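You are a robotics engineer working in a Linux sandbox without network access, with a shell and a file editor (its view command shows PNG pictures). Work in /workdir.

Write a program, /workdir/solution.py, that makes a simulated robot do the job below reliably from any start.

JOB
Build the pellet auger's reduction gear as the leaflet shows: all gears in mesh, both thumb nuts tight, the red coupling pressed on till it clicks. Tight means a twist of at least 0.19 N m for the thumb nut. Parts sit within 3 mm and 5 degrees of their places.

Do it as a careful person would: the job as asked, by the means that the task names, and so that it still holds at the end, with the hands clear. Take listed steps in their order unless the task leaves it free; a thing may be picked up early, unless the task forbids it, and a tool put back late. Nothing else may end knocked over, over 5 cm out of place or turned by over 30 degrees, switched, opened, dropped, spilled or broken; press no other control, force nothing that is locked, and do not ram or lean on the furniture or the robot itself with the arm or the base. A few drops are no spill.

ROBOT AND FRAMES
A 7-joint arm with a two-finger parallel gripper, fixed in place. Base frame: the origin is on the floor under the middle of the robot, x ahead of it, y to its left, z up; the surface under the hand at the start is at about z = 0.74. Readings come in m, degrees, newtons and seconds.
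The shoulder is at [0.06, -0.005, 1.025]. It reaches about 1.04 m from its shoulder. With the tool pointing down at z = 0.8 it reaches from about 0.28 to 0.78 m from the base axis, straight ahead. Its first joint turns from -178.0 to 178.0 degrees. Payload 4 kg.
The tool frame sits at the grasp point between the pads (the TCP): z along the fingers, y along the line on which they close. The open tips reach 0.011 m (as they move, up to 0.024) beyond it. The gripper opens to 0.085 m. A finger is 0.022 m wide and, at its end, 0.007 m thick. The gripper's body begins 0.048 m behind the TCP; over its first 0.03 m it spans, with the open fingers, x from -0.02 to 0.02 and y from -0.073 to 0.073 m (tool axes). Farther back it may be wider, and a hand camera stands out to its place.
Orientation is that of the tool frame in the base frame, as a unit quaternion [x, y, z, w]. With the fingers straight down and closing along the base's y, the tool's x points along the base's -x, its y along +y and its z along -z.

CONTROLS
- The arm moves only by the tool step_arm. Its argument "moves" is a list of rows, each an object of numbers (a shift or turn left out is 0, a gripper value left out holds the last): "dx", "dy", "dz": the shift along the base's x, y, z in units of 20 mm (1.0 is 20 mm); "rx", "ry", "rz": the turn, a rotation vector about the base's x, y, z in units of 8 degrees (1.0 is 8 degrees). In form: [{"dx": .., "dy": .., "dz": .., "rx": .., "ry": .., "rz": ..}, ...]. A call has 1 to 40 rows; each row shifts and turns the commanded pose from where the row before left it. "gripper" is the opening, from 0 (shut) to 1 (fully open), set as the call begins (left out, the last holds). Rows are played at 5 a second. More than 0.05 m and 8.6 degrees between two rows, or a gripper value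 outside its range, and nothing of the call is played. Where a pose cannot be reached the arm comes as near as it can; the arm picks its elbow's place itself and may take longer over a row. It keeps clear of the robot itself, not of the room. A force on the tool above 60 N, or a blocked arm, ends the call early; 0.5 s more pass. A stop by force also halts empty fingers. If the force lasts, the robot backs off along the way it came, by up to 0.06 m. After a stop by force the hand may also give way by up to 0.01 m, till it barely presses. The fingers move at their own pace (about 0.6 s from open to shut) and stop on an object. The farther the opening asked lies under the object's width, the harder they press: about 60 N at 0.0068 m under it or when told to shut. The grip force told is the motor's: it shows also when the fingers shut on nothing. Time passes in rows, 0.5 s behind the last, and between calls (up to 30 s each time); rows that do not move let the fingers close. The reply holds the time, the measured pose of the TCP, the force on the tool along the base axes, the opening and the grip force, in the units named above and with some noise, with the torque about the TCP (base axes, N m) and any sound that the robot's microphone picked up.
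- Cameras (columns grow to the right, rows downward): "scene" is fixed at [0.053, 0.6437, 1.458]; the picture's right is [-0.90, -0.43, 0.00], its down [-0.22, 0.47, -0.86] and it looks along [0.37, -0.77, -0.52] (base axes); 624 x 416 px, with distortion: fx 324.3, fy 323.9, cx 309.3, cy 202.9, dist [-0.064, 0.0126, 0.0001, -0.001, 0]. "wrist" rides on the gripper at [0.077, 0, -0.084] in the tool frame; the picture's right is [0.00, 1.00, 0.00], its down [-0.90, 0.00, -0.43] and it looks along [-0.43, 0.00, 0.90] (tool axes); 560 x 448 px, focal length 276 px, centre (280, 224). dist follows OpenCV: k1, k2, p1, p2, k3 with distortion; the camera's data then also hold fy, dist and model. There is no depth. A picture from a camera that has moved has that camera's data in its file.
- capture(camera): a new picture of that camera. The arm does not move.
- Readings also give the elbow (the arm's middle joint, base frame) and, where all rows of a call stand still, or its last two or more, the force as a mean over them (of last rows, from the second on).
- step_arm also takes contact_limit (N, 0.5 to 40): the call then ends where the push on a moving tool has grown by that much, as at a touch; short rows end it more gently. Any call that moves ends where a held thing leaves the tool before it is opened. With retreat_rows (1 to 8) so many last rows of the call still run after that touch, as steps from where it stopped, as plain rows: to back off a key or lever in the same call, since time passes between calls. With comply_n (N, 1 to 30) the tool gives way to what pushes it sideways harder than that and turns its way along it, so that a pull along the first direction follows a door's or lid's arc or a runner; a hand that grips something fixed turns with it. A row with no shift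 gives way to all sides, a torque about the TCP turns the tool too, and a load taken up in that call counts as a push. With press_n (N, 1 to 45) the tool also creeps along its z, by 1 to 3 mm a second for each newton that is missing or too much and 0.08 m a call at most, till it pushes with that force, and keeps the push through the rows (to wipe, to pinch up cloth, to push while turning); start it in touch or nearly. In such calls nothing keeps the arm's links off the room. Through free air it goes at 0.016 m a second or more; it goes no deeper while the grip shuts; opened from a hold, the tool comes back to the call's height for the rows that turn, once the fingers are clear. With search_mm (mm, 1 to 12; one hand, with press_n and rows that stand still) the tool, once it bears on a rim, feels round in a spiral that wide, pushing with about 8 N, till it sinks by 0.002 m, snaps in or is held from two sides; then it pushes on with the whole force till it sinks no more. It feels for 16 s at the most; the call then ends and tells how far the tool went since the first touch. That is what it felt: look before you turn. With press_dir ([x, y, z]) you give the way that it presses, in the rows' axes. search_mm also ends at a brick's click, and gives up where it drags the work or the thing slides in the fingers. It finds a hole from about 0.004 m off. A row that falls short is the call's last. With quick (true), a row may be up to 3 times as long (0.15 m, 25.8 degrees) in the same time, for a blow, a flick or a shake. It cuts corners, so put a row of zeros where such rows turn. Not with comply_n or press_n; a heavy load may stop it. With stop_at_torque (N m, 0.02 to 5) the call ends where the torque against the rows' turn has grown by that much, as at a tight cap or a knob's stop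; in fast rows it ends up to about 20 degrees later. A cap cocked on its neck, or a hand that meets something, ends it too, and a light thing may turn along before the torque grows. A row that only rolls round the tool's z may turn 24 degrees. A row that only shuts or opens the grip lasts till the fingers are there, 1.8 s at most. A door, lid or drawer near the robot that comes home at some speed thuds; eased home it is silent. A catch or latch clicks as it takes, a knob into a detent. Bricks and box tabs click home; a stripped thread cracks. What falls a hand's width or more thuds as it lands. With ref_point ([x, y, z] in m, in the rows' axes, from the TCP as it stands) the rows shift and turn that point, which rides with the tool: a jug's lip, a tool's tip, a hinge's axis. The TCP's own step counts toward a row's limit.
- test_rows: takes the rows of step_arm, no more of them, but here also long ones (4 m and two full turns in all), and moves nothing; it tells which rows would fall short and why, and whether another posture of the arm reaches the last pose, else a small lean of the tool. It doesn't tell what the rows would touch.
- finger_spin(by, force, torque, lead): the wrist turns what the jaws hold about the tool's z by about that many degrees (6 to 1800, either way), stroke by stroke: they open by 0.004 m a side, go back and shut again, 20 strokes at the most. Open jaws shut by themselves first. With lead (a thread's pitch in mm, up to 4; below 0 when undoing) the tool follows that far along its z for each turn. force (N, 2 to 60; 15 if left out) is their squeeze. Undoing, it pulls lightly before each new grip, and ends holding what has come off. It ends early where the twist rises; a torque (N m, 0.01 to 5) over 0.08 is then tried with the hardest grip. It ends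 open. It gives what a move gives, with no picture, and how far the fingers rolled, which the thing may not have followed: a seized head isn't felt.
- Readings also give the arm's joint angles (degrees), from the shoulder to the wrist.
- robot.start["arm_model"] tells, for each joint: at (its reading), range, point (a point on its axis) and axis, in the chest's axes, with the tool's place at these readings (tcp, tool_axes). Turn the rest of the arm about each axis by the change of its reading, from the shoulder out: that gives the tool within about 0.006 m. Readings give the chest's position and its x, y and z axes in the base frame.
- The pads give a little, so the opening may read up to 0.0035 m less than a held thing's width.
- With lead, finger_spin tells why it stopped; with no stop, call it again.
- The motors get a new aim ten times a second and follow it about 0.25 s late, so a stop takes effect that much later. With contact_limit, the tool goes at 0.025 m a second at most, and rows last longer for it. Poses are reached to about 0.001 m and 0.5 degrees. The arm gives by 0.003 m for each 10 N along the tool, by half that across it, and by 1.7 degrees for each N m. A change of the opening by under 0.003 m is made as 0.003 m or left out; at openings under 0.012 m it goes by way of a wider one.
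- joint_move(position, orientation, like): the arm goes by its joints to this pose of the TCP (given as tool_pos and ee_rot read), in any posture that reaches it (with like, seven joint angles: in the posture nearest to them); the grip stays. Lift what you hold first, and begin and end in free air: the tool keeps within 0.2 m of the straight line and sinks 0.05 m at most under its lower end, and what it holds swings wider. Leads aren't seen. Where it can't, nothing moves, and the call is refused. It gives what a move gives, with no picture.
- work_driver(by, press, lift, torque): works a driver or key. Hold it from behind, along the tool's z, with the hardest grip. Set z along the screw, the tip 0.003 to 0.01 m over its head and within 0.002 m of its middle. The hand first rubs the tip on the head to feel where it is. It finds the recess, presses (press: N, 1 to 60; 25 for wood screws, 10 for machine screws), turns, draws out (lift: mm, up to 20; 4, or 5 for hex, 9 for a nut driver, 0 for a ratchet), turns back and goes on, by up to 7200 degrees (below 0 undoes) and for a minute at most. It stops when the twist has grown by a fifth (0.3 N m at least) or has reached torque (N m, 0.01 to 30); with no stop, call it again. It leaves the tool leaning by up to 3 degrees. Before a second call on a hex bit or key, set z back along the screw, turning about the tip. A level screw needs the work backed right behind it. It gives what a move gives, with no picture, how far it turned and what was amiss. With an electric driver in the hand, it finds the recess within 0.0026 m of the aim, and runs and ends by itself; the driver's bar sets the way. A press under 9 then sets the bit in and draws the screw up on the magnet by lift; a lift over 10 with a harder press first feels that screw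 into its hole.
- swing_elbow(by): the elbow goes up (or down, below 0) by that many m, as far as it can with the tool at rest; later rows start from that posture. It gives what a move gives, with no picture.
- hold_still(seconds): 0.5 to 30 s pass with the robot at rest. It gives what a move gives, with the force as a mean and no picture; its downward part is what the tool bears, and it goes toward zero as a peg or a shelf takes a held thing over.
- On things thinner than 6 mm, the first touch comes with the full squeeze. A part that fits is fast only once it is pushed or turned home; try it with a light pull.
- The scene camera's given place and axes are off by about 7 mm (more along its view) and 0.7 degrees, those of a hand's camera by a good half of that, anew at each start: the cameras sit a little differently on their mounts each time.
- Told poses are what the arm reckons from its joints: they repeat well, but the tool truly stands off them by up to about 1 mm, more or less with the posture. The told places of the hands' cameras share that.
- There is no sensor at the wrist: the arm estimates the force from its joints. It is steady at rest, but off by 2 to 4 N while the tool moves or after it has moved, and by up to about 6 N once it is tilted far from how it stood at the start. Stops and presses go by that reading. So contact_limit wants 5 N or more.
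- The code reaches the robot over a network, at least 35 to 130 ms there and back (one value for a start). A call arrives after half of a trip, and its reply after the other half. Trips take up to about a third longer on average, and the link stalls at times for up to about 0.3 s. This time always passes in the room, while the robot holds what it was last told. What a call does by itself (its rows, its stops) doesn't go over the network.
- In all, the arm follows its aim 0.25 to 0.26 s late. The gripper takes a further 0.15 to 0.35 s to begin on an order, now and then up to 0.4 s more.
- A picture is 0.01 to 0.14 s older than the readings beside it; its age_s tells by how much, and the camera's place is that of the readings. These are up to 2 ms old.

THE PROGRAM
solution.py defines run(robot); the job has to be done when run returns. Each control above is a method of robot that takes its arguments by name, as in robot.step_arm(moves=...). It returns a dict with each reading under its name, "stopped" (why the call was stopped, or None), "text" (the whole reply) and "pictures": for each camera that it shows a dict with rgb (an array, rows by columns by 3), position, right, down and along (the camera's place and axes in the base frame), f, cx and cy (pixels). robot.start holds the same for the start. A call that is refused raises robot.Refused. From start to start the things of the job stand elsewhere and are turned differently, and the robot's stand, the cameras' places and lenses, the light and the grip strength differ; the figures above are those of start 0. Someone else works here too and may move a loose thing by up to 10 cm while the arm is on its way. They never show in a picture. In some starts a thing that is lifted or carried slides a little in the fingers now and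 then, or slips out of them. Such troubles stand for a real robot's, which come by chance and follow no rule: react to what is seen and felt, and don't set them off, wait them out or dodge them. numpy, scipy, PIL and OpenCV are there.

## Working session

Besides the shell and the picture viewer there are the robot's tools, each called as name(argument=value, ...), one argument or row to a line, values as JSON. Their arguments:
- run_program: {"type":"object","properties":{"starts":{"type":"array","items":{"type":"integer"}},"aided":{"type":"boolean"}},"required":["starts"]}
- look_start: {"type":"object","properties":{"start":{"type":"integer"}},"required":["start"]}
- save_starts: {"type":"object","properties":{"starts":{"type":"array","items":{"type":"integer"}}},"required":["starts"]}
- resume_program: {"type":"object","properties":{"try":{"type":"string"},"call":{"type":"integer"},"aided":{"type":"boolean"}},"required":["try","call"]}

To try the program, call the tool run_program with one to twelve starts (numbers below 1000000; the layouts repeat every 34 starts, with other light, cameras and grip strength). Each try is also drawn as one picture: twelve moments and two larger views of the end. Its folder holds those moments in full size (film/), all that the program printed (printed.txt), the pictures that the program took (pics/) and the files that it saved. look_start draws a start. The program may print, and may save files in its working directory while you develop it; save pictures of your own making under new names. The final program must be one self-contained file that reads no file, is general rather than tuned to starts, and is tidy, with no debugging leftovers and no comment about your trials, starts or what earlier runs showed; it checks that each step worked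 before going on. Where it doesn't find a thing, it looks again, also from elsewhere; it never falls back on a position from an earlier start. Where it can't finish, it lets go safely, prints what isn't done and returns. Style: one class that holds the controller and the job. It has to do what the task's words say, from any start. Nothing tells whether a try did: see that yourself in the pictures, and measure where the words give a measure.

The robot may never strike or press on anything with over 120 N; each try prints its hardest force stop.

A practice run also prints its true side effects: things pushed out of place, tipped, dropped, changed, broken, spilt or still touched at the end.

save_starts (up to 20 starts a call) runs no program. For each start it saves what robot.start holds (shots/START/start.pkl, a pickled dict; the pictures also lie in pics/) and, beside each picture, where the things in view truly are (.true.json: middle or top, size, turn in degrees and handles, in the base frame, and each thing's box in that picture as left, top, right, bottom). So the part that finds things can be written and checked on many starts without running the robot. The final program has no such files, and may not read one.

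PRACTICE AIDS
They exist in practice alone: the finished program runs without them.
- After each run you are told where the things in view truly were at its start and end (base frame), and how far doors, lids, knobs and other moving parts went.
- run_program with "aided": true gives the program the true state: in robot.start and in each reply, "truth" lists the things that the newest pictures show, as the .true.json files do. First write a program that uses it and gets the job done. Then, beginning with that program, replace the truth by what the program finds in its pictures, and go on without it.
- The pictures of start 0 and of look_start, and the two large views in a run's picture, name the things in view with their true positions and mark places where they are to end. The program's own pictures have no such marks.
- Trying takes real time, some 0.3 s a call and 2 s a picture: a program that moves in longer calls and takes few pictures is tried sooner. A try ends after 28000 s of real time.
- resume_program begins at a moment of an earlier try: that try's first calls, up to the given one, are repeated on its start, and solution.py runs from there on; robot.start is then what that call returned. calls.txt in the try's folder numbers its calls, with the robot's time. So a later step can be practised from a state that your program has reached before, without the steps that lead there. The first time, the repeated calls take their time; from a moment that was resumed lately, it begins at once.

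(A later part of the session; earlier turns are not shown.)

```bash
cd /workdir && cat src/shapes.py
```

```text
"""Builds the pellet auger's reduction gear with a wrist camera and a two-finger gripper."""
from functools import lru_cache
from itertools import product
from operator import itemgetter
from types import SimpleNamespace as Record

import cv2
import numpy as np
from scipy import ndimage
from scipy.spatial.transform import Rotation

MM = 0.001
UP = np.array([0.0, 0.0, 1.0])
TABLE = 0.740
CORNERS = np.array(list(product((-1, 1), repeat=3)))
FIRST = itemgetter(0)

# ------------------------------------------------------------------------------------------------
# Shapes. Sizes are in mm; z runs up from the underside of a thing as it sits when fitted.
# ------------------------------------------------------------------------------------------------

# Round things: a first point (r, z), then (r, z, material of the stretch that ends there).
PROFILES = {
    'bearing': [(5.2, 0), (7.6, 0, 'steel'), (10.5, 0, 'black'), (12.8, 0, 'steel'),
                (12.8, 8, 'steel'), (10.5, 8, 'steel'), (7.6, 8, 'black'), (5.2, 8, 'steel'),
                (5.2, 0, 'bore')],
    'pin': [(0, 0), (2.6, 0, 'steel'), (3.9, 1.5, 'steel'), (3.9, 55.5, 'steel'),
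            (2.6, 57, 'steel'), (0, 57, 'steel')],
    'short spacer': [(4.3, 0), (7.4, 0, 'brass'), (7.4, 13, 'brass'), (4.3, 13, 'brass'),
                     (4.3, 0, 'bore')],
    'long spacer': [(4.5, 0), (8.8, 0, 'black'), (8.8, 41, 'black'), (4.5, 41, 'black'),
                    (4.5, 0, 'bore')],
    'wheel': [(0, 0), (3.5, 0, 'steel'), (4.85, 1.5, 'steel'), (4.85, 9, 'steel'),
              (27, 9, 'brass'), (27, 19.5, 'brass'), (6.75, 19.5, 'brass'), (6.75, 44, 'steel'),
              (4.85, 44, 'steel'), (4.85, 75, 'steel'), (3.5, 76.5, 'steel'), (0, 76.5, 'steel')],
    'double gear': [(4.2, 0), (11.2, 0, 'nylon'), (11.2, 14.5, 'nylon'), (27, 14.5, 'nylon'),
                    (27, 25.5, 'nylon'), (7.2, 25.5, 'nylon'), (7.2, 27, 'nylon'),
                    (4.2, 27, 'nylon'), (4.2, 0, 'bore')],
    'pinion': [(0, 0), (3.5, 0, 'steel'), (4.85, 1.5, 'steel'), (4.85, 7.5, 'steel'),
               (7, 7.5, 'steel'), (7, 31, 'steel'), (11.2, 31, 'black'), (11.2, 45, 'black'),
               (4.85, 45, 'black'), (4.85, 68.5, 'steel'), (3.5, 70, 'steel'), (0, 70, 'steel')],
    'nut': [(4.3, 0), (7.4, 0, 'brass'), (7.4, 7, 'brass'), (12.4, 7, 'brass'),
            (12.4, 17, 'brass'), (4.3, 17, 'brass'), (4.3, 0, 'bore')],
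    'coupling': [(0, 16), (5.2, 16, 'bore'), (5.2, 0, 'bore'), (12.4, 0, 'red'), (12.4, 15, 'red'),
                 (12.4, 20, 'black'), (12.4, 24, 'red'), (0, 24, 'red')],
    'stud': [(0, 0), (4, 0, 'steel'), (4, 63, 'steel'), (0, 63, 'steel')],
    'pin holder': [(4.3, 0), (11, 0, 'wood'), (11, 14, 'wood'), (4.3, 14, 'wood'),
                   (4.3, 0, 'bore')],
    'shaft holder': [(5, 0), (12, 0, 'wood'), (12, 11, 'wood'), (5, 11, 'wood'), (5, 0, 'bore')],
    'peg': [(0, 0), (3.2, 0, 'wood'), (3.2, 10, 'wood'), (0, 10, 'wood')],
}
# Toothed rims, by the radius that stands for them in a profile: teeth, root and tip radius.
TEETH = {27: (27, 24.5, 29), 11.2: (11, 8.5, 13)}
# The rim of each gear whose teeth are fitted: its radius, and the heights of its two faces.
RIMS = {'wheel': (27, 9, 19.5), 'double gear': (27, 14.5, 25.5), 'pinion': (11.2, 31, 45)}
# Flat things: half length, half width, height, corner radius, material, holes as (x, r, z).
SLABS = {
    'base': (132, 40, 16, 9, 'green', [(x, r, z) for s in (-1, 1) for x, r, z in (
        (s * 57.5, 13.4, 16), (s * 19.2, 4.3, 16))]),
    'plate': (125, 23, 10, 7, 'steel', [(x, r, z) for s in (-1, 1) for x, r, z in (
        (s * 57.5, 13.3, 10), (s * 57.5, 7.3, 5), (s * 19.2, 4.3, 10), (s * 111, 4.75, 10))]),
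    'label': (18, 9, 0.2, 1, 'red', []),
    'board': (115, 140, 12, 0, 'board', []),
    'sheet': (225, 165, 1, 0, 'print', []),
}


def unit(v):
    return v / (np.linalg.norm(v, axis=-1, keepdims=True) + 1e-12)


def turn(axis, degrees):
    """The matrix of a turn about the x, y or z axis."""
    i, j = {'x': (1, 2), 'y': (2, 0), 'z': (0, 1)}[axis]
    c, s, matrix = np.cos(np.radians(degrees)), np.sin(np.radians(degrees)), np.eye(3)
    matrix[i, i], matrix[i, j], matrix[j, i], matrix[j, j] = c, -s, s, c
    return matrix


def heading(v):
    return np.degrees(np.arctan2(v[1], v[0]))


def angle(a, b):
    return np.degrees(np.arccos(np.clip(unit(a) @ unit(b), -1, 1)))


def thing(kind, place, axes=np.eye(3)):
    """A thing whose underside's middle is at place; the third of its axes is its own up."""
    return Record(kind=kind, p=np.array(place, float), R=np.array(axes, float))


def local(item, x, y, z):
    """The point of a thing at x, y, z mm in its own frame."""
    return item.p + item.R @ np.array([x, y, z]) * MM


@lru_cache(None)
def stretches(kind):
    """Rows r0, z0, r1, z1 (m) of a round thing's profile."""
    corners = np.array([point[:2] for point in PROFILES[kind]], float) * MM
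    return np.hstack([corners[:-1], corners[1:]])


@lru_cache(None)
def height(kind):
    return SLABS[kind][2] * MM if kind in SLABS else stretches(kind)[:, 1::2].max()


@lru_cache(None)
def half_size(kind):
    """Half the sides (m) of the box round a thing."""
    if kind in SLABS:
        return np.array([SLABS[kind][0] * MM, SLABS[kind][1] * MM, height(kind) / 2])
    radius = TEETH[RIMS[kind][0]][2] * MM if kind in RIMS else stretches(kind)[:, 0].max()
    return np.array([radius, radius, height(kind) / 2])


def middle(item):
    return item.p + item.R[:, 2] * height(item.kind) / 2


def enter_box(half, origins, rays):
    """The length at which rays enter a box round the origin, and the axis that they cross."""
    rays = np.where(abs(rays) < 1e-9, 1e-9, rays)
    a, b = (-half - origins) / rays, (half - origins) / rays
    near, far = np.minimum(a, b), np.maximum(a, b).min(1)
    length = near.max(1)
    return np.where((length < far) & (length > 0), length, np.inf), near.argmax(1)


def cast(kind, eye, rays):
    """Where rays, in a thing's own frame, first meet it: their length, the stretch, its normal."""
    if kind in SLABS:
        length, axis = enter_box(half_size(kind), eye - UP * height(kind) / 2, rays)
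        return length, 0 * axis, -np.eye(3)[axis] * np.sign(rays)
    r0, z0, r1, z1 = stretches(kind).T[:, :, None]
    (ox, oy, oz), (dx, dy, dz) = eye, rays.T
    a, b, c = dx * dx + dy * dy + 1e-12, ox * dx + oy * dy, ox * ox + oy * oy
    taper = (r1 - r0) / np.where(z0 == z1, np.inf, z1 - z0)
    start, growth = r0 + taper * (oz - z0), taper * dz
    with np.errstate(invalid='ignore', divide='ignore'):
        flat = (z0 - oz) / dz
        rr = c + flat * (2 * b + a * flat)
        on_face = (z0 == z1) & (rr >= np.minimum(r0, r1) ** 2) & (rr <= np.maximum(r0, r1) ** 2)
        a, b, c = a - growth * growth, b - start * growth, c - start * start
        wall = (-b - np.sign(z1 - z0) * np.sqrt(b * b - a * c)) / a
        z = oz + wall * dz
        on_wall = (z0 != z1) & (z >= np.minimum(z0, z1)) & (z <= np.maximum(z0, z1))
    lengths = np.where(on_face, flat, np.where(on_wall, wall, np.inf))
    lengths[lengths <= 0] = np.inf
    length, stretch = lengths.min(0), lengths.argmin(0)
    outward = unit((eye + rays * np.minimum(length, 9)[:, None]) * [1, 1, 0])
    return length, stretch, unit(outward * (z1 - z0)[stretch] + UP * (r0 - r1)[stretch])


def circle(r, z, step, x=0.0):
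    around = np.linspace(0, 2 * np.pi, max(8, int(2 * np.pi * r / step)), endpoint=False)
    c, s, zero = np.cos(around), np.sin(around), 0 * around
    return np.c_[x + r * c, r * s, z + zero, -s, c, zero]


def line(a, b, step):
    a, b = np.array(a, float), np.array(b, float)
    count = max(1, int(round(np.linalg.norm(b - a) / step)))
    share = (np.arange(count)[:, None] + 0.5) / count
    return np.c_[a + share * (b - a), np.tile(unit(b - a), (count, 1))]


@lru_cache(None)
def creases(kind, step):
    """Points and directions (rows of six, m) along the edges that are fixed on a thing."""
    if kind in SLABS:
        x, y, z, corner, _, holes = SLABS[kind]
        rows = [line((corner - x, side, z), (x - corner, side, z), 2 * step) for side in (-y, y)]
        rows += [line((end, corner - y, z), (end, y - corner, z), 2 * step) for end in (-x, x)]
        rows += [circle(r, level, step, place) for place, r, level in holes]
    else:
        corners = sorted({point[:2] for point in PROFILES[kind] if point[0] > 0})
        rows = [circle(r, z, step) for r, z in corners if r not in TEETH]
    return np.vstack(rows) * [MM, MM, MM, 1, 1, 1]


@lru_cache(None)
def flanks(kind, z):
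    """Rows like creases along the flanks of a gear's teeth, on its face at height z."""
    count, root, tip = TEETH[RIMS[kind][0]]
    tooth = np.vstack([line((root + 0.4, side * 2.0, z), (tip - 0.4, side * 0.7, z), 1.8)
                       for side in (-1, 1)]).reshape(-1, 3)
    rows = np.vstack([tooth @ turn('z', 360 * k / count).T for k in range(count)])
    return rows.reshape(-1, 6) * [MM, MM, MM, 1, 1, 1]


def outline(kind, eye, step, teeth=True):
    """The edges of a thing that an eye (in the thing's frame) sees, as rows like creases."""
    rows = [creases(kind, step)]
    if kind in SLABS:
        return rows[0]
    away, distance = np.hypot(*eye[:2]), np.linalg.norm(eye)
    for r, z0, r1, z1 in stretches(kind):
        if z1 > z0 and r1 == r and away > 2 * r:
            r += MM * (round(r / MM, 2) in TEETH)
            for around in np.arctan2(eye[1], eye[0]) + np.arccos(r / away) * np.array([-1, 1]):
                x, y = r * np.cos(around), r * np.sin(around)
                rows.append(line((x, y, z0), (x, y, z1), step * MM * distance / away))
    if teeth and kind in RIMS:
        rows.append(flanks(kind, RIMS[kind][1 + int(eye[2] > RIMS[kind][1] * MM)]))
    rows = np.vstack(rows)
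    return rows[cast(kind, eye, rows[:, :3] - eye)[0] > 1 - 0.6 * MM / distance]


def pieces_of(item):
    """A thing, and for the base its label and two studs as well."""
    fixed = (('label', -110, -27.5), ('stud', -111, 0), ('stud', 111, 0)) * (item.kind == 'base')
    return [item] + [thing(kind, local(item, x, y, 16), item.R) for kind, x, y in fixed]


def hidden(points, eye, items):
    """Which points have one of the things between them and the eye."""
    out = np.zeros(len(points), bool)
    for item in items:
        length = cast(item.kind, (eye - item.p) @ item.R, (points - eye) @ item.R)[0]
        out |= length < 1 - MM / np.linalg.norm(points - eye, axis=1)
    return out


def box_skin(low, high, step):
    """Points on the faces of a box."""
    grid = np.stack(np.meshgrid(*[np.linspace(a, b, int(np.ceil((b - a) / step)) + 1)
                                  for a, b in zip(low, high)]), -1).reshape(-1, 3)
    return grid[((grid == low) | (grid == high)).any(1)]


@lru_cache(None)
def skin(kind):
    """Points all over a thing, in its own frame; a toothed rim counts as full."""
    if kind in SLABS:
        return box_skin(half_size(kind) * [-1, -1, 0], half_size(kind) * [1, 1, 2], 2 * MM)
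    corners = [(TEETH[r][2] if r in TEETH else r, z) for r, z, *_ in PROFILES[kind]]
    rings = [np.linspace(a, b, int(np.hypot(*np.subtract(a, b)) / 2) + 2)
             for a, b in zip(corners, corners[1:])]
    return np.vstack([circle(r, z, 2)[:, :3] for r, z in np.vstack(rings)]) * MM


def spread(item, points):
    """Points of a thing's or the tool's own frame, in the frame that it stands in."""
    return item.p + points @ item.R.T


def patch(centre, half, step, leaflet=None):
    """A square piece of the ground plan in cells, rows along y.

    free tells where things may stand: not on the robot's stand, nor in or behind the leaflet.
    top is the height of the table and the leaflet.
    """
    corner, cells = np.array(centre[:2]) - half, int(2 * half / step) + 1
    places = (corner + np.indices((cells, cells)).T * step).astype('f4')
    free, top = np.linalg.norm(places, axis=2) > 0.22, np.full((cells, cells), TABLE, 'f4')
    if leaflet:
        along, back = np.moveaxis((places - leaflet.p[:2]) @ leaflet.R[:2, :2], 2, 0)
        aside = abs(along) - leaflet.length / 2
        free &= (back < -0.004) | (aside > 0.01 + back / 2)
        top += (aside < 0.012) * np.clip((back + 0.008) * 1.7, 0, 0.275)
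    return Record(corner=corner, step=step, cells=cells, free=free, top=top)


def cell(area, points):
    """The rows and columns of an area's cells that points lie over."""
    index = np.clip((points[..., :2] - area.corner) / area.step + 0.5, 0, area.cells - 1).astype(int)
    return index[..., 1], index[..., 0]


def relief(area, items, margin):
    """An area with things standing on it.

    top holds their heights, spread sideways by a margin; floor those of the table and boards.
    """
    top, floor = area.top.copy(), np.full_like(area.top, TABLE)
    for piece in [piece for item in items for piece in pieces_of(item)]:
        points = spread(piece, skin(piece.kind))
        np.maximum.at(top, cell(area, points), points[:, 2].astype('f4'))
        if piece.kind == 'board':
            corners = spread(piece, CORNERS * (half_size('board') - 0.003))
            corners = cv2.convexHull(np.c_[cell(area, corners)[::-1]].astype('i4'))
            cv2.fillConvexPoly(floor, corners, piece.p[2] + height('board'))
    wide = 2 * round(margin / area.step) + 1
    return Record(**{**vars(area), 'top': cv2.dilate(top, np.ones((wide, wide))), 'floor': floor})


def clash(ground, points):
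    """How far points would have to rise to be clear of a relief; below 0 if they are."""
    return float((ground.top[cell(ground, points)] - points[:, 2]).max())


def hull(area, items, leaflet, margin):
    """The cells of an area that lie among things and the leaflet's foot, or within a margin."""
    points = [spread(item, CORNERS * half_size(item.kind)) for item in items]
    if leaflet:
        points.append(spread(leaflet, CORNERS * [leaflet.length / 2, 0, 0]))
    points = (np.vstack(points)[:, :2] - area.corner) / area.step
    outside = np.ones(area.free.shape, 'u1')
    cv2.fillConvexPoly(outside, cv2.convexHull(points.round().astype('i4')), 0)
    return cv2.distanceTransform(outside, cv2.DIST_L2, 5) <= margin / area.step


def finger_reach(opening):
    """How far the finger tips stand beyond the tool's centre point."""
    return np.sqrt(0.0575 ** 2 - (opening / 2 - 0.0057) ** 2) - 0.033


def hand_boxes(opening):
    """The hand as boxes in the tool frame: rows of the lowest, then the highest corner."""
    y, z = opening / 2 / MM, finger_reach(opening) / MM
    finger = [(11, y, y + 7, z - 40, z), (8.5, y + 7, y + 13, z - 50, z - 9),
              (13.5, y + 5, y + 32, z - 60, z - 45), (19.5, y / 2, y + 12, -66, z - 47),
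              (14, 20, 58 + y * 0.36, -80, z - 55)]
    rows = [(-x, min(s * y0, s * y1), z0, x, max(s * y0, s * y1), z1)
            for x, y0, y1, z0, z1 in finger for s in (-1, 1)]
    rows += [(-38, -45, -150, 38, 45, -62), (30, -46, -125, 98, 46, -74),
             (-47, -47, -330, 47, 47, -150)]
    return np.array(rows) * MM
```

```bash
cd /workdir && cat src/find.py
```

```text
# ------------------------------------------------------------------------------------------------
# Finding things: which shape, in which pose, best explains the colours and edges in the pictures
# ------------------------------------------------------------------------------------------------

# How each surface looks beside the room's mean tone, as blobs in hundredths: the share, the
# middle (brightness, warmth, greenness) and the spread along these three.
COLOURS = {
    'table': [(77, -8, 4, 0, 16, 7, 2), (11, -48, 6, 0, 25, 9, 2),
              (6, -25, 23, 2, 20, 9, 2), (5, 17, -23, -2, 23, 11, 3),
              (2, -110, 17, 0, 29, 13, 4)],
    'board': [(84, 40, -19, 5, 12, 5, 2), (14, 12, -13, 5, 17, 5, 2),
              (1, -31, -8, 5, 25, 10, 2)],
    'board side': [(53, -31, -11, 3, 34, 11, 2), (47, -101, 7, 4, 34, 13, 4)],
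    'green': [(66, 18, -51, 12, 16, 5, 2), (25, 43, -47, 7, 16, 5, 3),
              (9, -40, -53, 14, 36, 7, 3)],
    'green side': [(63, -103, -42, 15, 53, 15, 6), (37, -91, -8, 2, 45, 11, 4)],
    'steel': [(67, 62, -46, 1, 18, 5, 2), (24, -1, -41, 1, 26, 11, 2),
              (5, -54, -16, 1, 52, 18, 5), (4, -60, -55, -2, 28, 13, 2)],
    'steel side': [(31, -72, -3, 0, 32, 17, 4), (29, -14, -6, 5, 27, 13, 3),
                   (26, 6, -41, 1, 39, 9, 3), (15, -46, -53, 11, 33, 8, 3)],
    'brass': [(35, 17, 35, 25, 24, 12, 5), (27, -24, 64, 30, 33, 13, 4),
              (23, 53, -1, 18, 17, 13, 5), (15, 73, -39, 5, 12, 8, 3)],
    'brass side': [(33, -30, 15, 11, 46, 24, 9), (28, -94, 86, 27, 28, 19, 9),
                   (27, -124, 60, 6, 21, 21, 7), (13, -161, 36, -14, 16, 21, 10)],
    'nylon': [(92, 73, -45, 2, 11, 5, 2), (8, 24, -33, 4, 33, 6, 2)],
    'nylon side': [(56, 48, -40, 3, 23, 6, 2), (34, -17, -26, 5, 29, 8, 2),
                   (10, -107, -6, 5, 43, 17, 4)],
    'black': [(56, -24, -48, 0, 42, 8, 2), (27, -62, -68, -4, 23, 9, 2),
              (16, -98, -38, -2, 57, 24, 4)],
    'black side': [(37, -95, -15, 0, 47, 20, 4), (36, -182, -37, 0, 16, 10, 5),
                   (28, -158, -18, -4, 25, 24, 7)],
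    'red': [(40, 6, 45, -35, 13, 11, 5), (37, -7, 70, -46, 13, 10, 5),
            (23, 28, 13, -23, 14, 12, 6)],
    'red side': [(46, -89, 117, -66, 27, 14, 7), (41, -70, 69, -43, 41, 18, 10),
                 (13, -57, 24, -12, 36, 16, 7)],
    'wood': [(50, 63, -23, 7, 11, 9, 2), (43, 44, -6, 8, 15, 8, 2),
             (7, -9, 18, 9, 27, 14, 3)],
    'wood side': [(43, 33, -9, 7, 24, 10, 2), (36, -21, 15, 7, 27, 11, 2),
                  (22, -76, 44, 10, 28, 12, 3)],
    'bore': [(41, -34, -38, 2, 65, 11, 3), (39, -106, 16, 6, 57, 31, 14),
             (20, -194, -42, 0, 13, 11, 5)],
}
SURFACES = [*COLOURS, 'print', 'print side']
SHADE_LOW, SHADE_STEP, SHADES = np.array([-2.2, -0.9, -0.8]), np.array([0.1, 0.05, 0.025]), (32, 48, 56)
# The height (mm) on a part's axis at which it stands out most, where that is not its middle.
BULK = {'wheel': 15, 'double gear': 21, 'pinion': 38}
REVERSIBLE = ('bearing', 'pin', 'short spacer', 'long spacer')


@lru_cache(None)
def likelihoods():
    """The log likelihood of each shade, one row a surface; print can look like anything."""
    shades = SHADE_LOW + (np.indices(SHADES).reshape(3, -1).T[:, None] + 0.5) * SHADE_STEP
    rows = []
    for blobs in COLOURS.values():
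        share, centre, spread = np.split(np.array(blobs) / 100, [1, 4], axis=1)
        bell = np.exp(-0.5 * (((shades - centre) / spread) ** 2).sum(2)) / (2 * np.pi) ** 1.5
        rows.append(np.log(bell @ (share[:, 0] / spread.prod(1)) + 0.05))
    return np.array(rows + [np.max(rows, axis=0)] * 2, 'f4')


def tones(rgb):
    """Brightness, warmth and greenness."""
    mix = np.array([[1 / 3, 1, -0.5], [1 / 3, 0, 1], [1 / 3, -1, -0.5]], 'f4')
    return np.log(rgb.astype('f4') + 16) @ mix


def read_view(view, tone):
    """Gives a view the shade of each pixel and the way that its edges run."""
    bins = np.clip((tones(view.rgb) - tone - SHADE_LOW) / SHADE_STEP, 0, np.array(SHADES) - 1)
    view.shade = np.ravel_multi_index(np.moveaxis(bins.astype(int), 2, 0), SHADES).astype('i4')
    gx, gy = (cv2.Sobel(view.image, -1, dx, 1 - dx, scale=1 / 8) for dx in (1, 0))
    xx, xy, yy = (gx * gx).sum(2), (gx * gy).sum(2), (gy * gy).sum(2)
    view.edges = ((xx - yy + 2j * xy) / (xx + yy + EDGE ** 2)).astype('c8')
    paint(view, [])


@lru_cache(None)
def surfaces(kind):
    """The surface of each stretch of a thing, where it faces up and where it faces aside."""
    names = [SLABS[kind][4]] if kind in SLABS else [point[2] for point in PROFILES[kind][1:]]
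    return np.array([[SURFACES.index(name + side if name != 'bore' else name) for name in names]
                     for side in ('', ' side')])


def paint(view, items, afresh=True):
    """Marks what known things explain in a view, so that no other thing is found in it."""
    if afresh:
        view.depth, view.unclaimed = view.hand.copy(), np.ones(view.hand.shape, bool)
        view.explained = likelihoods()[0][view.shade]
    for item in [piece for item in items for piece in pieces_of(item)]:
        corners = middle(item) + (CORNERS * half_size(item.kind)) @ item.R.T
        u, v, _ = project(view, corners)
        u, v = np.clip(u, 0, view.hand.shape[1] - 1), np.clip(v, 0, ROWS - 1)
        v, u = np.mgrid[int(v.min()):int(v.max()) + 1, int(u.min()):int(u.max()) + 1].reshape(2, -1)
        eye = (view.eye - item.p) @ item.R
        length, stretch, normal = cast(item.kind, eye, rays_at(view, u, v) @ item.R)
        front = length < view.depth[v, u]
        u, v, surface = u[front], v[front], surfaces(item.kind)[1 * (normal @ item.R[2] < 0.6), stretch]
        view.depth[v, u] = length[front]
        view.explained[v, u] = likelihoods()[surface[front], view.shade[v, u]]
        if len(u):
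            u, v, z = project(view, item.p + outline(item.kind, eye, 0.5)[:, :3] @ item.R.T)
            for du, dv in product((-1, 0, 1), repeat=2):
                view.unclaimed.flat[pixel(view, u + du, v + dv)] = False


def gain_map(view, names):
    """How much better than so far one of these surfaces would explain each pixel (-1 to 1)."""
    best = likelihoods()[[SURFACES.index(name) for name in names]].max(0)
    return np.clip((best[view.shade] - view.explained) / 3, -1, 1)


def from_above(views, maps, area, z):
    """The mean of the views' maps over the cells of an area at height z, rows along y."""
    total = np.zeros((area.cells, area.cells, 2), 'f4')
    for view, values in zip(views, maps):
        lens = np.array([[view.f, 0, view.cx], [0, view.f, view.cy], [0, 0, 1]]) @ view.axes.T
        plane = np.c_[np.eye(3)[:, :2] * area.step, np.r_[area.corner, z] - view.eye]
        free = (view.hand > 1).astype('f4')
        total += cv2.warpPerspective(cv2.merge([values * free, free]), lens @ plane, total.shape[:2],
                                     flags=cv2.INTER_LINEAR | cv2.WARP_INVERSE_MAP)
    return area.free * total[..., 0] / (total[..., 1] + 0.3)


def find_slabs(kind, views, area, count=1, floors=(TABLE,)):
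    """Rough poses of the flat things of a kind, the likeliest first."""
    maps = [gain_map(view, [SLABS[kind][4]]) for view in views]
    inner = (2 * half_size(kind)[:2] / area.step).round().astype(int) // 2 * 2 + 1
    outer, centre, guesses = inner + 6, (area.cells / 2,) * 2, []
    for floor in floors:
        plan = from_above(views, maps, area, floor + height(kind))
        for yaw in range(0, 180, 3):
            spin = cv2.getRotationMatrix2D(centre, yaw, 1)
            turned = cv2.warpAffine(plan, spin, plan.shape)
            within = cv2.boxFilter(turned, -1, tuple(inner), normalize=False)
            around = cv2.boxFilter(turned, -1, tuple(outer), normalize=False) - within
            worth = (within - 2 * np.maximum(around, 0)) / inner.prod()
            for _ in range(count):
                _, best, _, (u, v) = cv2.minMaxLoc(worth)
                cv2.circle(worth, (u, v), int(inner.min() * 0.8), -9, -1)
                place = area.corner + cv2.invertAffineTransform(spin) @ [u, v, 1] * area.step
                guesses.append((best, thing(kind, [*place, floor], turn('z', yaw))))
    found = []
    for worth, item in sorted(guesses, key=lambda guess: -guess[0]):
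        if worth > 0.1 and all(np.linalg.norm(item.p - other.p) > 0.18 for other in found):
            found.append(item)
    return found[:count]


def face_label(base, views):
    """Turns the base's frame so that its red label lies where it belongs; False if none shows."""
    redness = []
    for way in (base.R, base.R @ turn('z', 180)):
        spots = np.array([base.p + way @ [x, y, 16] * MM for x in (-122, -110, -98) for y in (-32, -23)])
        redness.append(np.mean([(gain_map(view, ['red']).flat[pixel(view, *project(view, spots)[:2])]
                                 > 0.5) & in_sight(view, spots) for view in views]))
    if redness[1] > redness[0]:
        base.R = base.R @ turn('z', 180)
    return max(redness) > 2 * min(redness)


def fit_plate(rough, views, others=()):
    """The plate's pose near a rough one; it may rest on something with one side or one end."""
    reaches = (8, 6, 4, 3, 2, 1.5, 1)
    level = refine(thing('plate', rough.p, rough.R), views, FLAT + np.eye(6)[2] * 0.001, others, reaches)
    tries = []
    for roll, pitch in ((0, 0), (15, 0), (-15, 0), (0, 4), (0, -4)):
        axes = rough.R @ turn('x', roll) @ turn('y', pitch)
        lift = half_size('plate')[:2] @ abs(axes[2, :2])
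        tries.append(refine(thing('plate', rough.p + UP * lift, axes), views, FREE * [2, 2, 1, 0.5, 0.2, 1],
                            others, reaches, frame=axes))
    best = max(tries, key=lambda item: item.match)
    return level if level.match > best.match - 0.04 else best


def find_leaflet(views, area):
    """The leaflet's front foot: its middle, and axes along it and toward its back."""
    white = from_above(views, [gain_map(view, ['nylon']) for view in views], area, TABLE) > 0.3
    white = cv2.morphologyEx(white.astype('u1'), cv2.MORPH_CLOSE, np.ones((5, 5)))
    white = cv2.morphologyEx(white, cv2.MORPH_OPEN, np.ones((3, 3)))
    shapes = [cv2.convexHull(shape)[:, 0] for shape
              in cv2.findContours(white, cv2.RETR_EXTERNAL, cv2.CHAIN_APPROX_SIMPLE)[0]]
    best = None
    for shape in shapes:
        if cv2.contourArea(shape) * area.step ** 2 > 0.03:
            corners = area.corner + cv2.approxPolyDP(shape, 2.5, True)[:, 0] * area.step
            for a, b in zip(corners, np.roll(corners, -1, 0)):
                along, length = unit(np.r_[b - a, 0]), np.linalg.norm(b - a)
                back = np.cross(UP, along)
                if back[:2] @ a > 0.5 and length > (best.length if best else 0.25):
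                    best = Record(p=np.r_[(a + b) / 2, TABLE], R=np.c_[along, back, UP], length=length)
    return best


def sheet_of(leaflet):
    """The leaflet's printed face, which leans back from its foot, as a list of one or none."""
    if leaflet is None:
        return []
    axes = leaflet.R @ turn('x', 58)
    return [thing('sheet', leaflet.p + axes[:, 1] * 0.157, axes)]


@lru_cache(None)
def template(kind, slant, fine):
    """What of a round thing shows from slant degrees off its axis, about its bulk.

    Its points are patches on it, patches just beside it, and, if fine, points on its edges.
    """
    size, anchor = np.linalg.norm(half_size(kind)), bulk(thing(kind, [0, 0, 0]))
    across = turn('y', slant)
    eye = anchor + across[:, 2] * 0.3
    step = np.sqrt(half_size(kind)[0] * size / (60 if fine else 16))
    spots = np.moveaxis(np.mgrid[-1.8 * size:1.8 * size:step, -1.5 * size:1.5 * size:step], 0, 2)
    rays = anchor + spots.reshape(-1, 2) @ across[:, :2].T - eye
    length, stretch, normal = cast(kind, eye, rays)
    met = np.isfinite(length)
    away, nearest = ndimage.distance_transform_edt(
        ~ndimage.binary_fill_holes(met.reshape(spots.shape[:2])), step, return_indices=True)
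    beside = np.flatnonzero(abs(away.ravel() - 0.0045) < 0.7 * step)
    nearest = np.ravel_multi_index(nearest, away.shape).ravel()[beside]
    edges = outline(kind, eye, 2.0, teeth=False)[:None if fine else 0]
    points = np.vstack([eye + rays[met] * length[met, None], eye + rays[beside], edges[:, :3]])
    return Record(points=points - anchor, stretch=stretch[met], normal=normal[met], along=edges[:, 3:],
                  beside=surfaces(kind)[0, stretch[nearest]], area=met.sum() * (step / MM) ** 2)


def evidence(kind, axes, places, views, fine=True):
    """How well a round thing with its bulk at each of the places explains the views.

    Gives three rows: the mean gain of its patches, that of its edges, and its gain in all.
    """
    centre, total, weight = places.mean(0), np.zeros((3, len(places))), 1e-9
    for view in views:
        eye = (view.eye - centre) @ axes
        shape = template(kind, int(round(angle(eye, UP) / 4) * 4), fine)
        facing = axes @ turn('z', heading(eye))
        first = np.array(project(view, centre))
        spots = np.array(project(view, centre + shape.points @ facing.T), 'f4')
        u, v, z = spots[:, None] + (np.array(project(view, places)).T - first).T.astype('f4')[..., None]
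        index = pixel(view, u, v)
        shown = view.depth.ravel()[index] > z - 0.003
        surface = np.r_[surfaces(kind)[1 * (shape.normal @ facing[2] < 0.6), shape.stretch], shape.beside]
        on, n = len(shape.stretch), len(surface)
        gain = likelihoods()[surface, view.shade.ravel()[index[:, :n]]] - view.explained.ravel()[index[:, :n]]
        gain = np.clip(gain / 3, -1, 1)
        colour = (gain * shown[:, :n])[:, :on].mean(1) - 0.8 * np.maximum(gain[:, on:], 0).mean(1)
        edge = np.zeros(len(places))
        if fine:
            u, v, _ = project(view, centre + (shape.points[n:] + shape.along * MM) @ facing.T)
            run = np.exp(-2j * np.arctan2(v - spots[1, n:], u - spots[0, n:])).astype('c8')
            index, shown = index[:, n:], shown[:, n:] & view.unclaimed.ravel()[index[:, n:]]
            edge = (-(view.edges.ravel()[index] * run).real * shown).mean(1)
        total += np.array([colour, edge, colour * shape.area + 6 * (edge - 0.15) * len(shape.along)]) / first[2]
        weight += 1 / first[2]
    return total / weight


def axes_along(axis):
    return turn('z', heading(axis)) @ turn('y', angle(axis, UP))


def lattice(count, step):
    return (np.indices((count,) * 3).reshape(3, -1).T - count // 2) * step


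def bulk(item):
    return local(item, 0, 0, BULK.get(item.kind, height(item.kind) / 2 / MM))


def lowest(kind, axes):
    """How far under its bulk a round thing reaches."""
    r, z = stretches(kind)[:, :2].T
    return -((z - BULK.get(kind, height(kind) / 2 / MM) * MM) * axes[2, 2] - r * np.hypot(*axes[:2, 2])).min()


def best_place(kind, way, places, views, fine):
    """Of the places for a part's bulk, with its axis along way: the best worth, way and place."""
    axes = axes_along(way)
    places = places + UP * max(0, TABLE - 0.001 + lowest(kind, axes) - places[:, 2].min())
    worth = evidence(kind, axes, places, views, fine)[2]
    return worth.max(), way, places[worth.argmax()]


def match_part(kind, seed, views, any_way):
    """The best poses of a kind of part near a seed point, and the best one the other way up."""
    ways = [UP, -UP]
    if any_way:
        ways += [turn('z', around) @ turn('y', tilt) @ UP for tilt in np.arange(1, 8) * 22.5
                 for around in np.linspace(0, 360, int(16.5 * np.sin(np.radians(tilt))), endpoint=False)]
    if kind in REVERSIBLE:
        ways = [way for way in ways if way[2] > -0.01]

    def polish(worth, way, place):
        for lean, step in ((12, 0.0025), (6, 0.0012)):
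            nearby = [axes_along(way) @ turn('z', around) @ turn('y', lean) @ UP
                      for around in range(0, 360 * any_way, 72)]
            worth, way, place = max((best_place(kind, w, place + lattice(5, step), views, True)
                                     for w in [way, *nearby]), key=FIRST)
        return worth, way, place

    places = seed + lattice(6, 0.004) + 0.002
    rough = sorted((best_place(kind, way, places, views, False) for way in ways), key=FIRST)
    results = sorted((polish(*guess) for guess in rough[-4 if any_way else -1:]), key=FIRST)[-2:]
    if kind not in REVERSIBLE:
        worth, way, place = results[-1]
        results.append(polish(worth, -way, place))
    items = [thing(kind, place, axes_along(way)) for _, way, place in results]
    for item in items:
        item.p += item.p - bulk(item)
    return items


def judge(item, views, ground):
    """Sets how well a round thing explains the views; hanging in the air or sunk, it does badly."""
    item.colour, item.edge, item.worth = evidence(item.kind, item.R, bulk(item)[None], views)[:, 0]
    points = spread(item, skin(item.kind))
    sunk = (ground.floor[cell(ground, points)] - points[:, 2]).max()
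    doubt = np.clip(max(-clash(ground, points) - 0.003, sunk - 0.0015) / 0.012, 0, 1)
    item.quality = item.colour + item.edge + item.match - doubt
    overturned = item.kind not in REVERSIBLE and item.R[2, 2] < -0.5
    likely = (0.85 if overturned else 1) * (1.06 if abs(item.R[2, 2]) > 0.9999 else 1)
    item.worth = max(item.worth, 0) * (0.3 + item.match) * (1 - doubt) * likely
    return item


def plausible(item):
    return item.match > (0.3 if item.quality > 1.15 else 0.45)


def stood_up(item):
    """A thing turned about its bulk so that its axis is plumb."""
    plumb = thing(item.kind, [0, 0, 0], axes_along(UP * np.sign(item.R[2, 2])))
    plumb.p += bulk(item) - bulk(plumb)
    return plumb


def settle(guesses, views, others, ground):
    """The best of some rough poses of a part, once each has been fitted and judged."""
    others = [other for other in others if np.linalg.norm(middle(other) - guesses[0].p) < 0.15]
    reaches = (5, 4, 3, 2, 2, 1.5, 1) if guesses[0].kind in RIMS else (3, 2, 1.5, 1)
    tries = [(stood_up(item), LEVEL) for item in guesses[-2:] if abs(item.R[2, 2]) > 0.93]
    tries += [(item, FREE) for item in guesses]
    return max((judge(refine(item, views, slack, others, reaches), views, ground)
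                for item, slack in tries), key=lambda item: item.worth)


def nearest_views(views, point, count=4):
    seeing = [view for view in views if in_sight(view, point + CORNERS * 0.008).all()]
    return sorted(seeing, key=lambda view: np.linalg.norm(view.eye - point))[:count]


def find_seeds(views, area):
    """Points at which the views agree that something small and unexplained stands.

    Each comes with its nearest views and the height of what it could rest on.
    """
    names = ['steel', 'brass', 'nylon', 'red', 'black', 'black side']
    maps = [cv2.GaussianBlur(np.maximum(gain_map(view, names), 0), (0, 0), 2) for view in views]
    levels = TABLE + np.arange(0.006, 0.09, 0.007)
    votes = np.array([cv2.GaussianBlur(from_above(views, maps, area, z), (0, 0), 0.003 / area.step)
                      for z in levels])
    best, reach, wide = votes.max(0), 2 * int(0.012 / area.step) + 1, 2 * int(0.06 / area.step) + 1
    best = cv2.GaussianBlur(best, (0, 0), 0.002 / area.step) - cv2.blur(votes[1], (wide, wide))
    rows, columns = np.nonzero((best == cv2.dilate(best, np.ones((reach, reach)))) & (best > 0.2))
    seeds = np.c_[area.corner + np.c_[columns, rows] * area.step, levels[votes.argmax(0)[rows, columns]]]
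    floors = cv2.dilate(area.top, np.ones((reach * 2 + 1,) * 2))
    seeds = [Record(p=seed, views=nearest_views(views, seed), floor=floors[cell(area, seed)])
             for seed in seeds[np.argsort(-best[rows, columns])]]
    return [seed for seed in seeds if len(seed.views) > 1]


def guess_parts(kind, count, seeds, any_way):
    """Rough poses of a kind of part at the seeds that look most like it, with their views."""
    ways = [UP] + [turn('z', around) @ turn('y', tilt) @ UP for tilt in (45, 90)
                   for around in range(0, 360 * any_way, 60)]
    places = lattice(5, 0.01 if kind in RIMS else 0.004)
    places = places[abs(places[:, 2]) < 0.6 * places.max()]
    rough, taken = [], []
    for seed in seeds[:25 if any_way else 80]:
        tops = [seed.floor + lowest(kind, axes_along(way)) for way in ways]
        rough.append((*max((best_place(kind, way, np.minimum(seed.p, [9, 9, top]) + places, seed.views, False)
                            for way, top in zip(ways, tops)), key=FIRST), seed.views))
    for worth, _, place, near in sorted(rough, key=FIRST, reverse=True):
        if worth > 0 and len(taken) < count and all(np.linalg.norm(place - p) > 0.008 for p in taken):
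            taken.append(place)
            yield match_part(kind, place, near, any_way), near


def find_parts(wanted, views, area, known, hints=()):
    """Looks for the wanted kinds of round parts: first for those on end, then for the rest.

    Hints are parts as they were last seen; they compete with the fresh guesses.
    """
    wanted, found, ground = list(wanted), [], relief(area, known, area.step)
    hints = [([hint], nearest_views(views, bulk(hint))) for hint in hints]
    for any_way, least in ((False, 1.55), (False, 1.55), (True, 1.15), (True, 0.9)):
        seeds = find_seeds(views, ground) if wanted else []
        guesses = [guess for kind in sorted(set(wanted))
                   for guess in guess_parts(kind, wanted.count(kind) + 3, seeds, any_way)]
        guesses += [([thing(hint.kind, hint.p, hint.R)], near) for (hint,), near in hints
                    if near and hint.kind in wanted]
        guesses = [(settle(poses, near, known + found, ground), near) for poses, near in guesses]
        for item, near in sorted(guesses, key=lambda guess: -guess[0].worth):
            if item.kind in wanted and judge(item, near, ground).quality > least and plausible(item):
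                wanted.remove(item.kind)
                found.append(item)
                for view in views:
                    paint(view, [item], afresh=False)
    return found


def find_fixtures(board, views):
    """The pegs and holders on a board, and the pin that stands in a holder."""
    found = []
    for x, y in product((-78, 0, 78), (-95, 0, 95)):
        place = local(board, x, y, 12)
        near = nearest_views(views, place)
        best = thing('peg', place)
        if x and near:
            kind = 'shaft holder' if y else 'pin holder'
            places = bulk(thing(kind, place)) + lattice(9, 0.002) * [1, 1, 0]
            _, edge, _ = evidence(kind, np.eye(3), places[::9], near)
            if edge.max() > 0.3:
                best = refine(thing(kind, [*places[::9][edge.argmax(), :2], place[2]]), near, FLAT / 4)
        found.append(best)
    return found


def find_pin(holder, views):
    """The pin that stands in a holder, as a list of one or none."""
    near = nearest_views(views, holder.p + UP * 0.04)
    if not near:
        return []
    pin = refine(thing('pin', holder.p), near, [0.001, 0.001, 0.0005, 0.02, 0.02, 0.01], [holder])
    return [pin] if pin.match > 0.3 else []


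def find_on_axis(seated, most, views, others):
    """The best fit of a part in its seat or up to most mm straight above it."""
    tries = [refine(thing(seated.kind, seated.p + UP * up * MM, seated.R), views,
                    [0.0005, 0.0005, 0.001, 0.01, 0.01, 0.003], others, reaches=(2, 1.5, 1))
             for up in np.arange(0, most, 2.5)]
    return max(tries, key=lambda item: item.match - 0.05 * (item.p[2] > seated.p[2] + 0.002))


def lies_on(part, slab):
    """Whether some of a part is over a flat thing."""
    points = (spread(part, skin(part.kind)[::5]) - slab.p) @ slab.R
    over = (abs(points[:, :2]) < half_size(slab.kind)[:2]).all(1) & (points[:, 2] > height(slab.kind) - MM)
    return part is not slab and bool(over.any())
```

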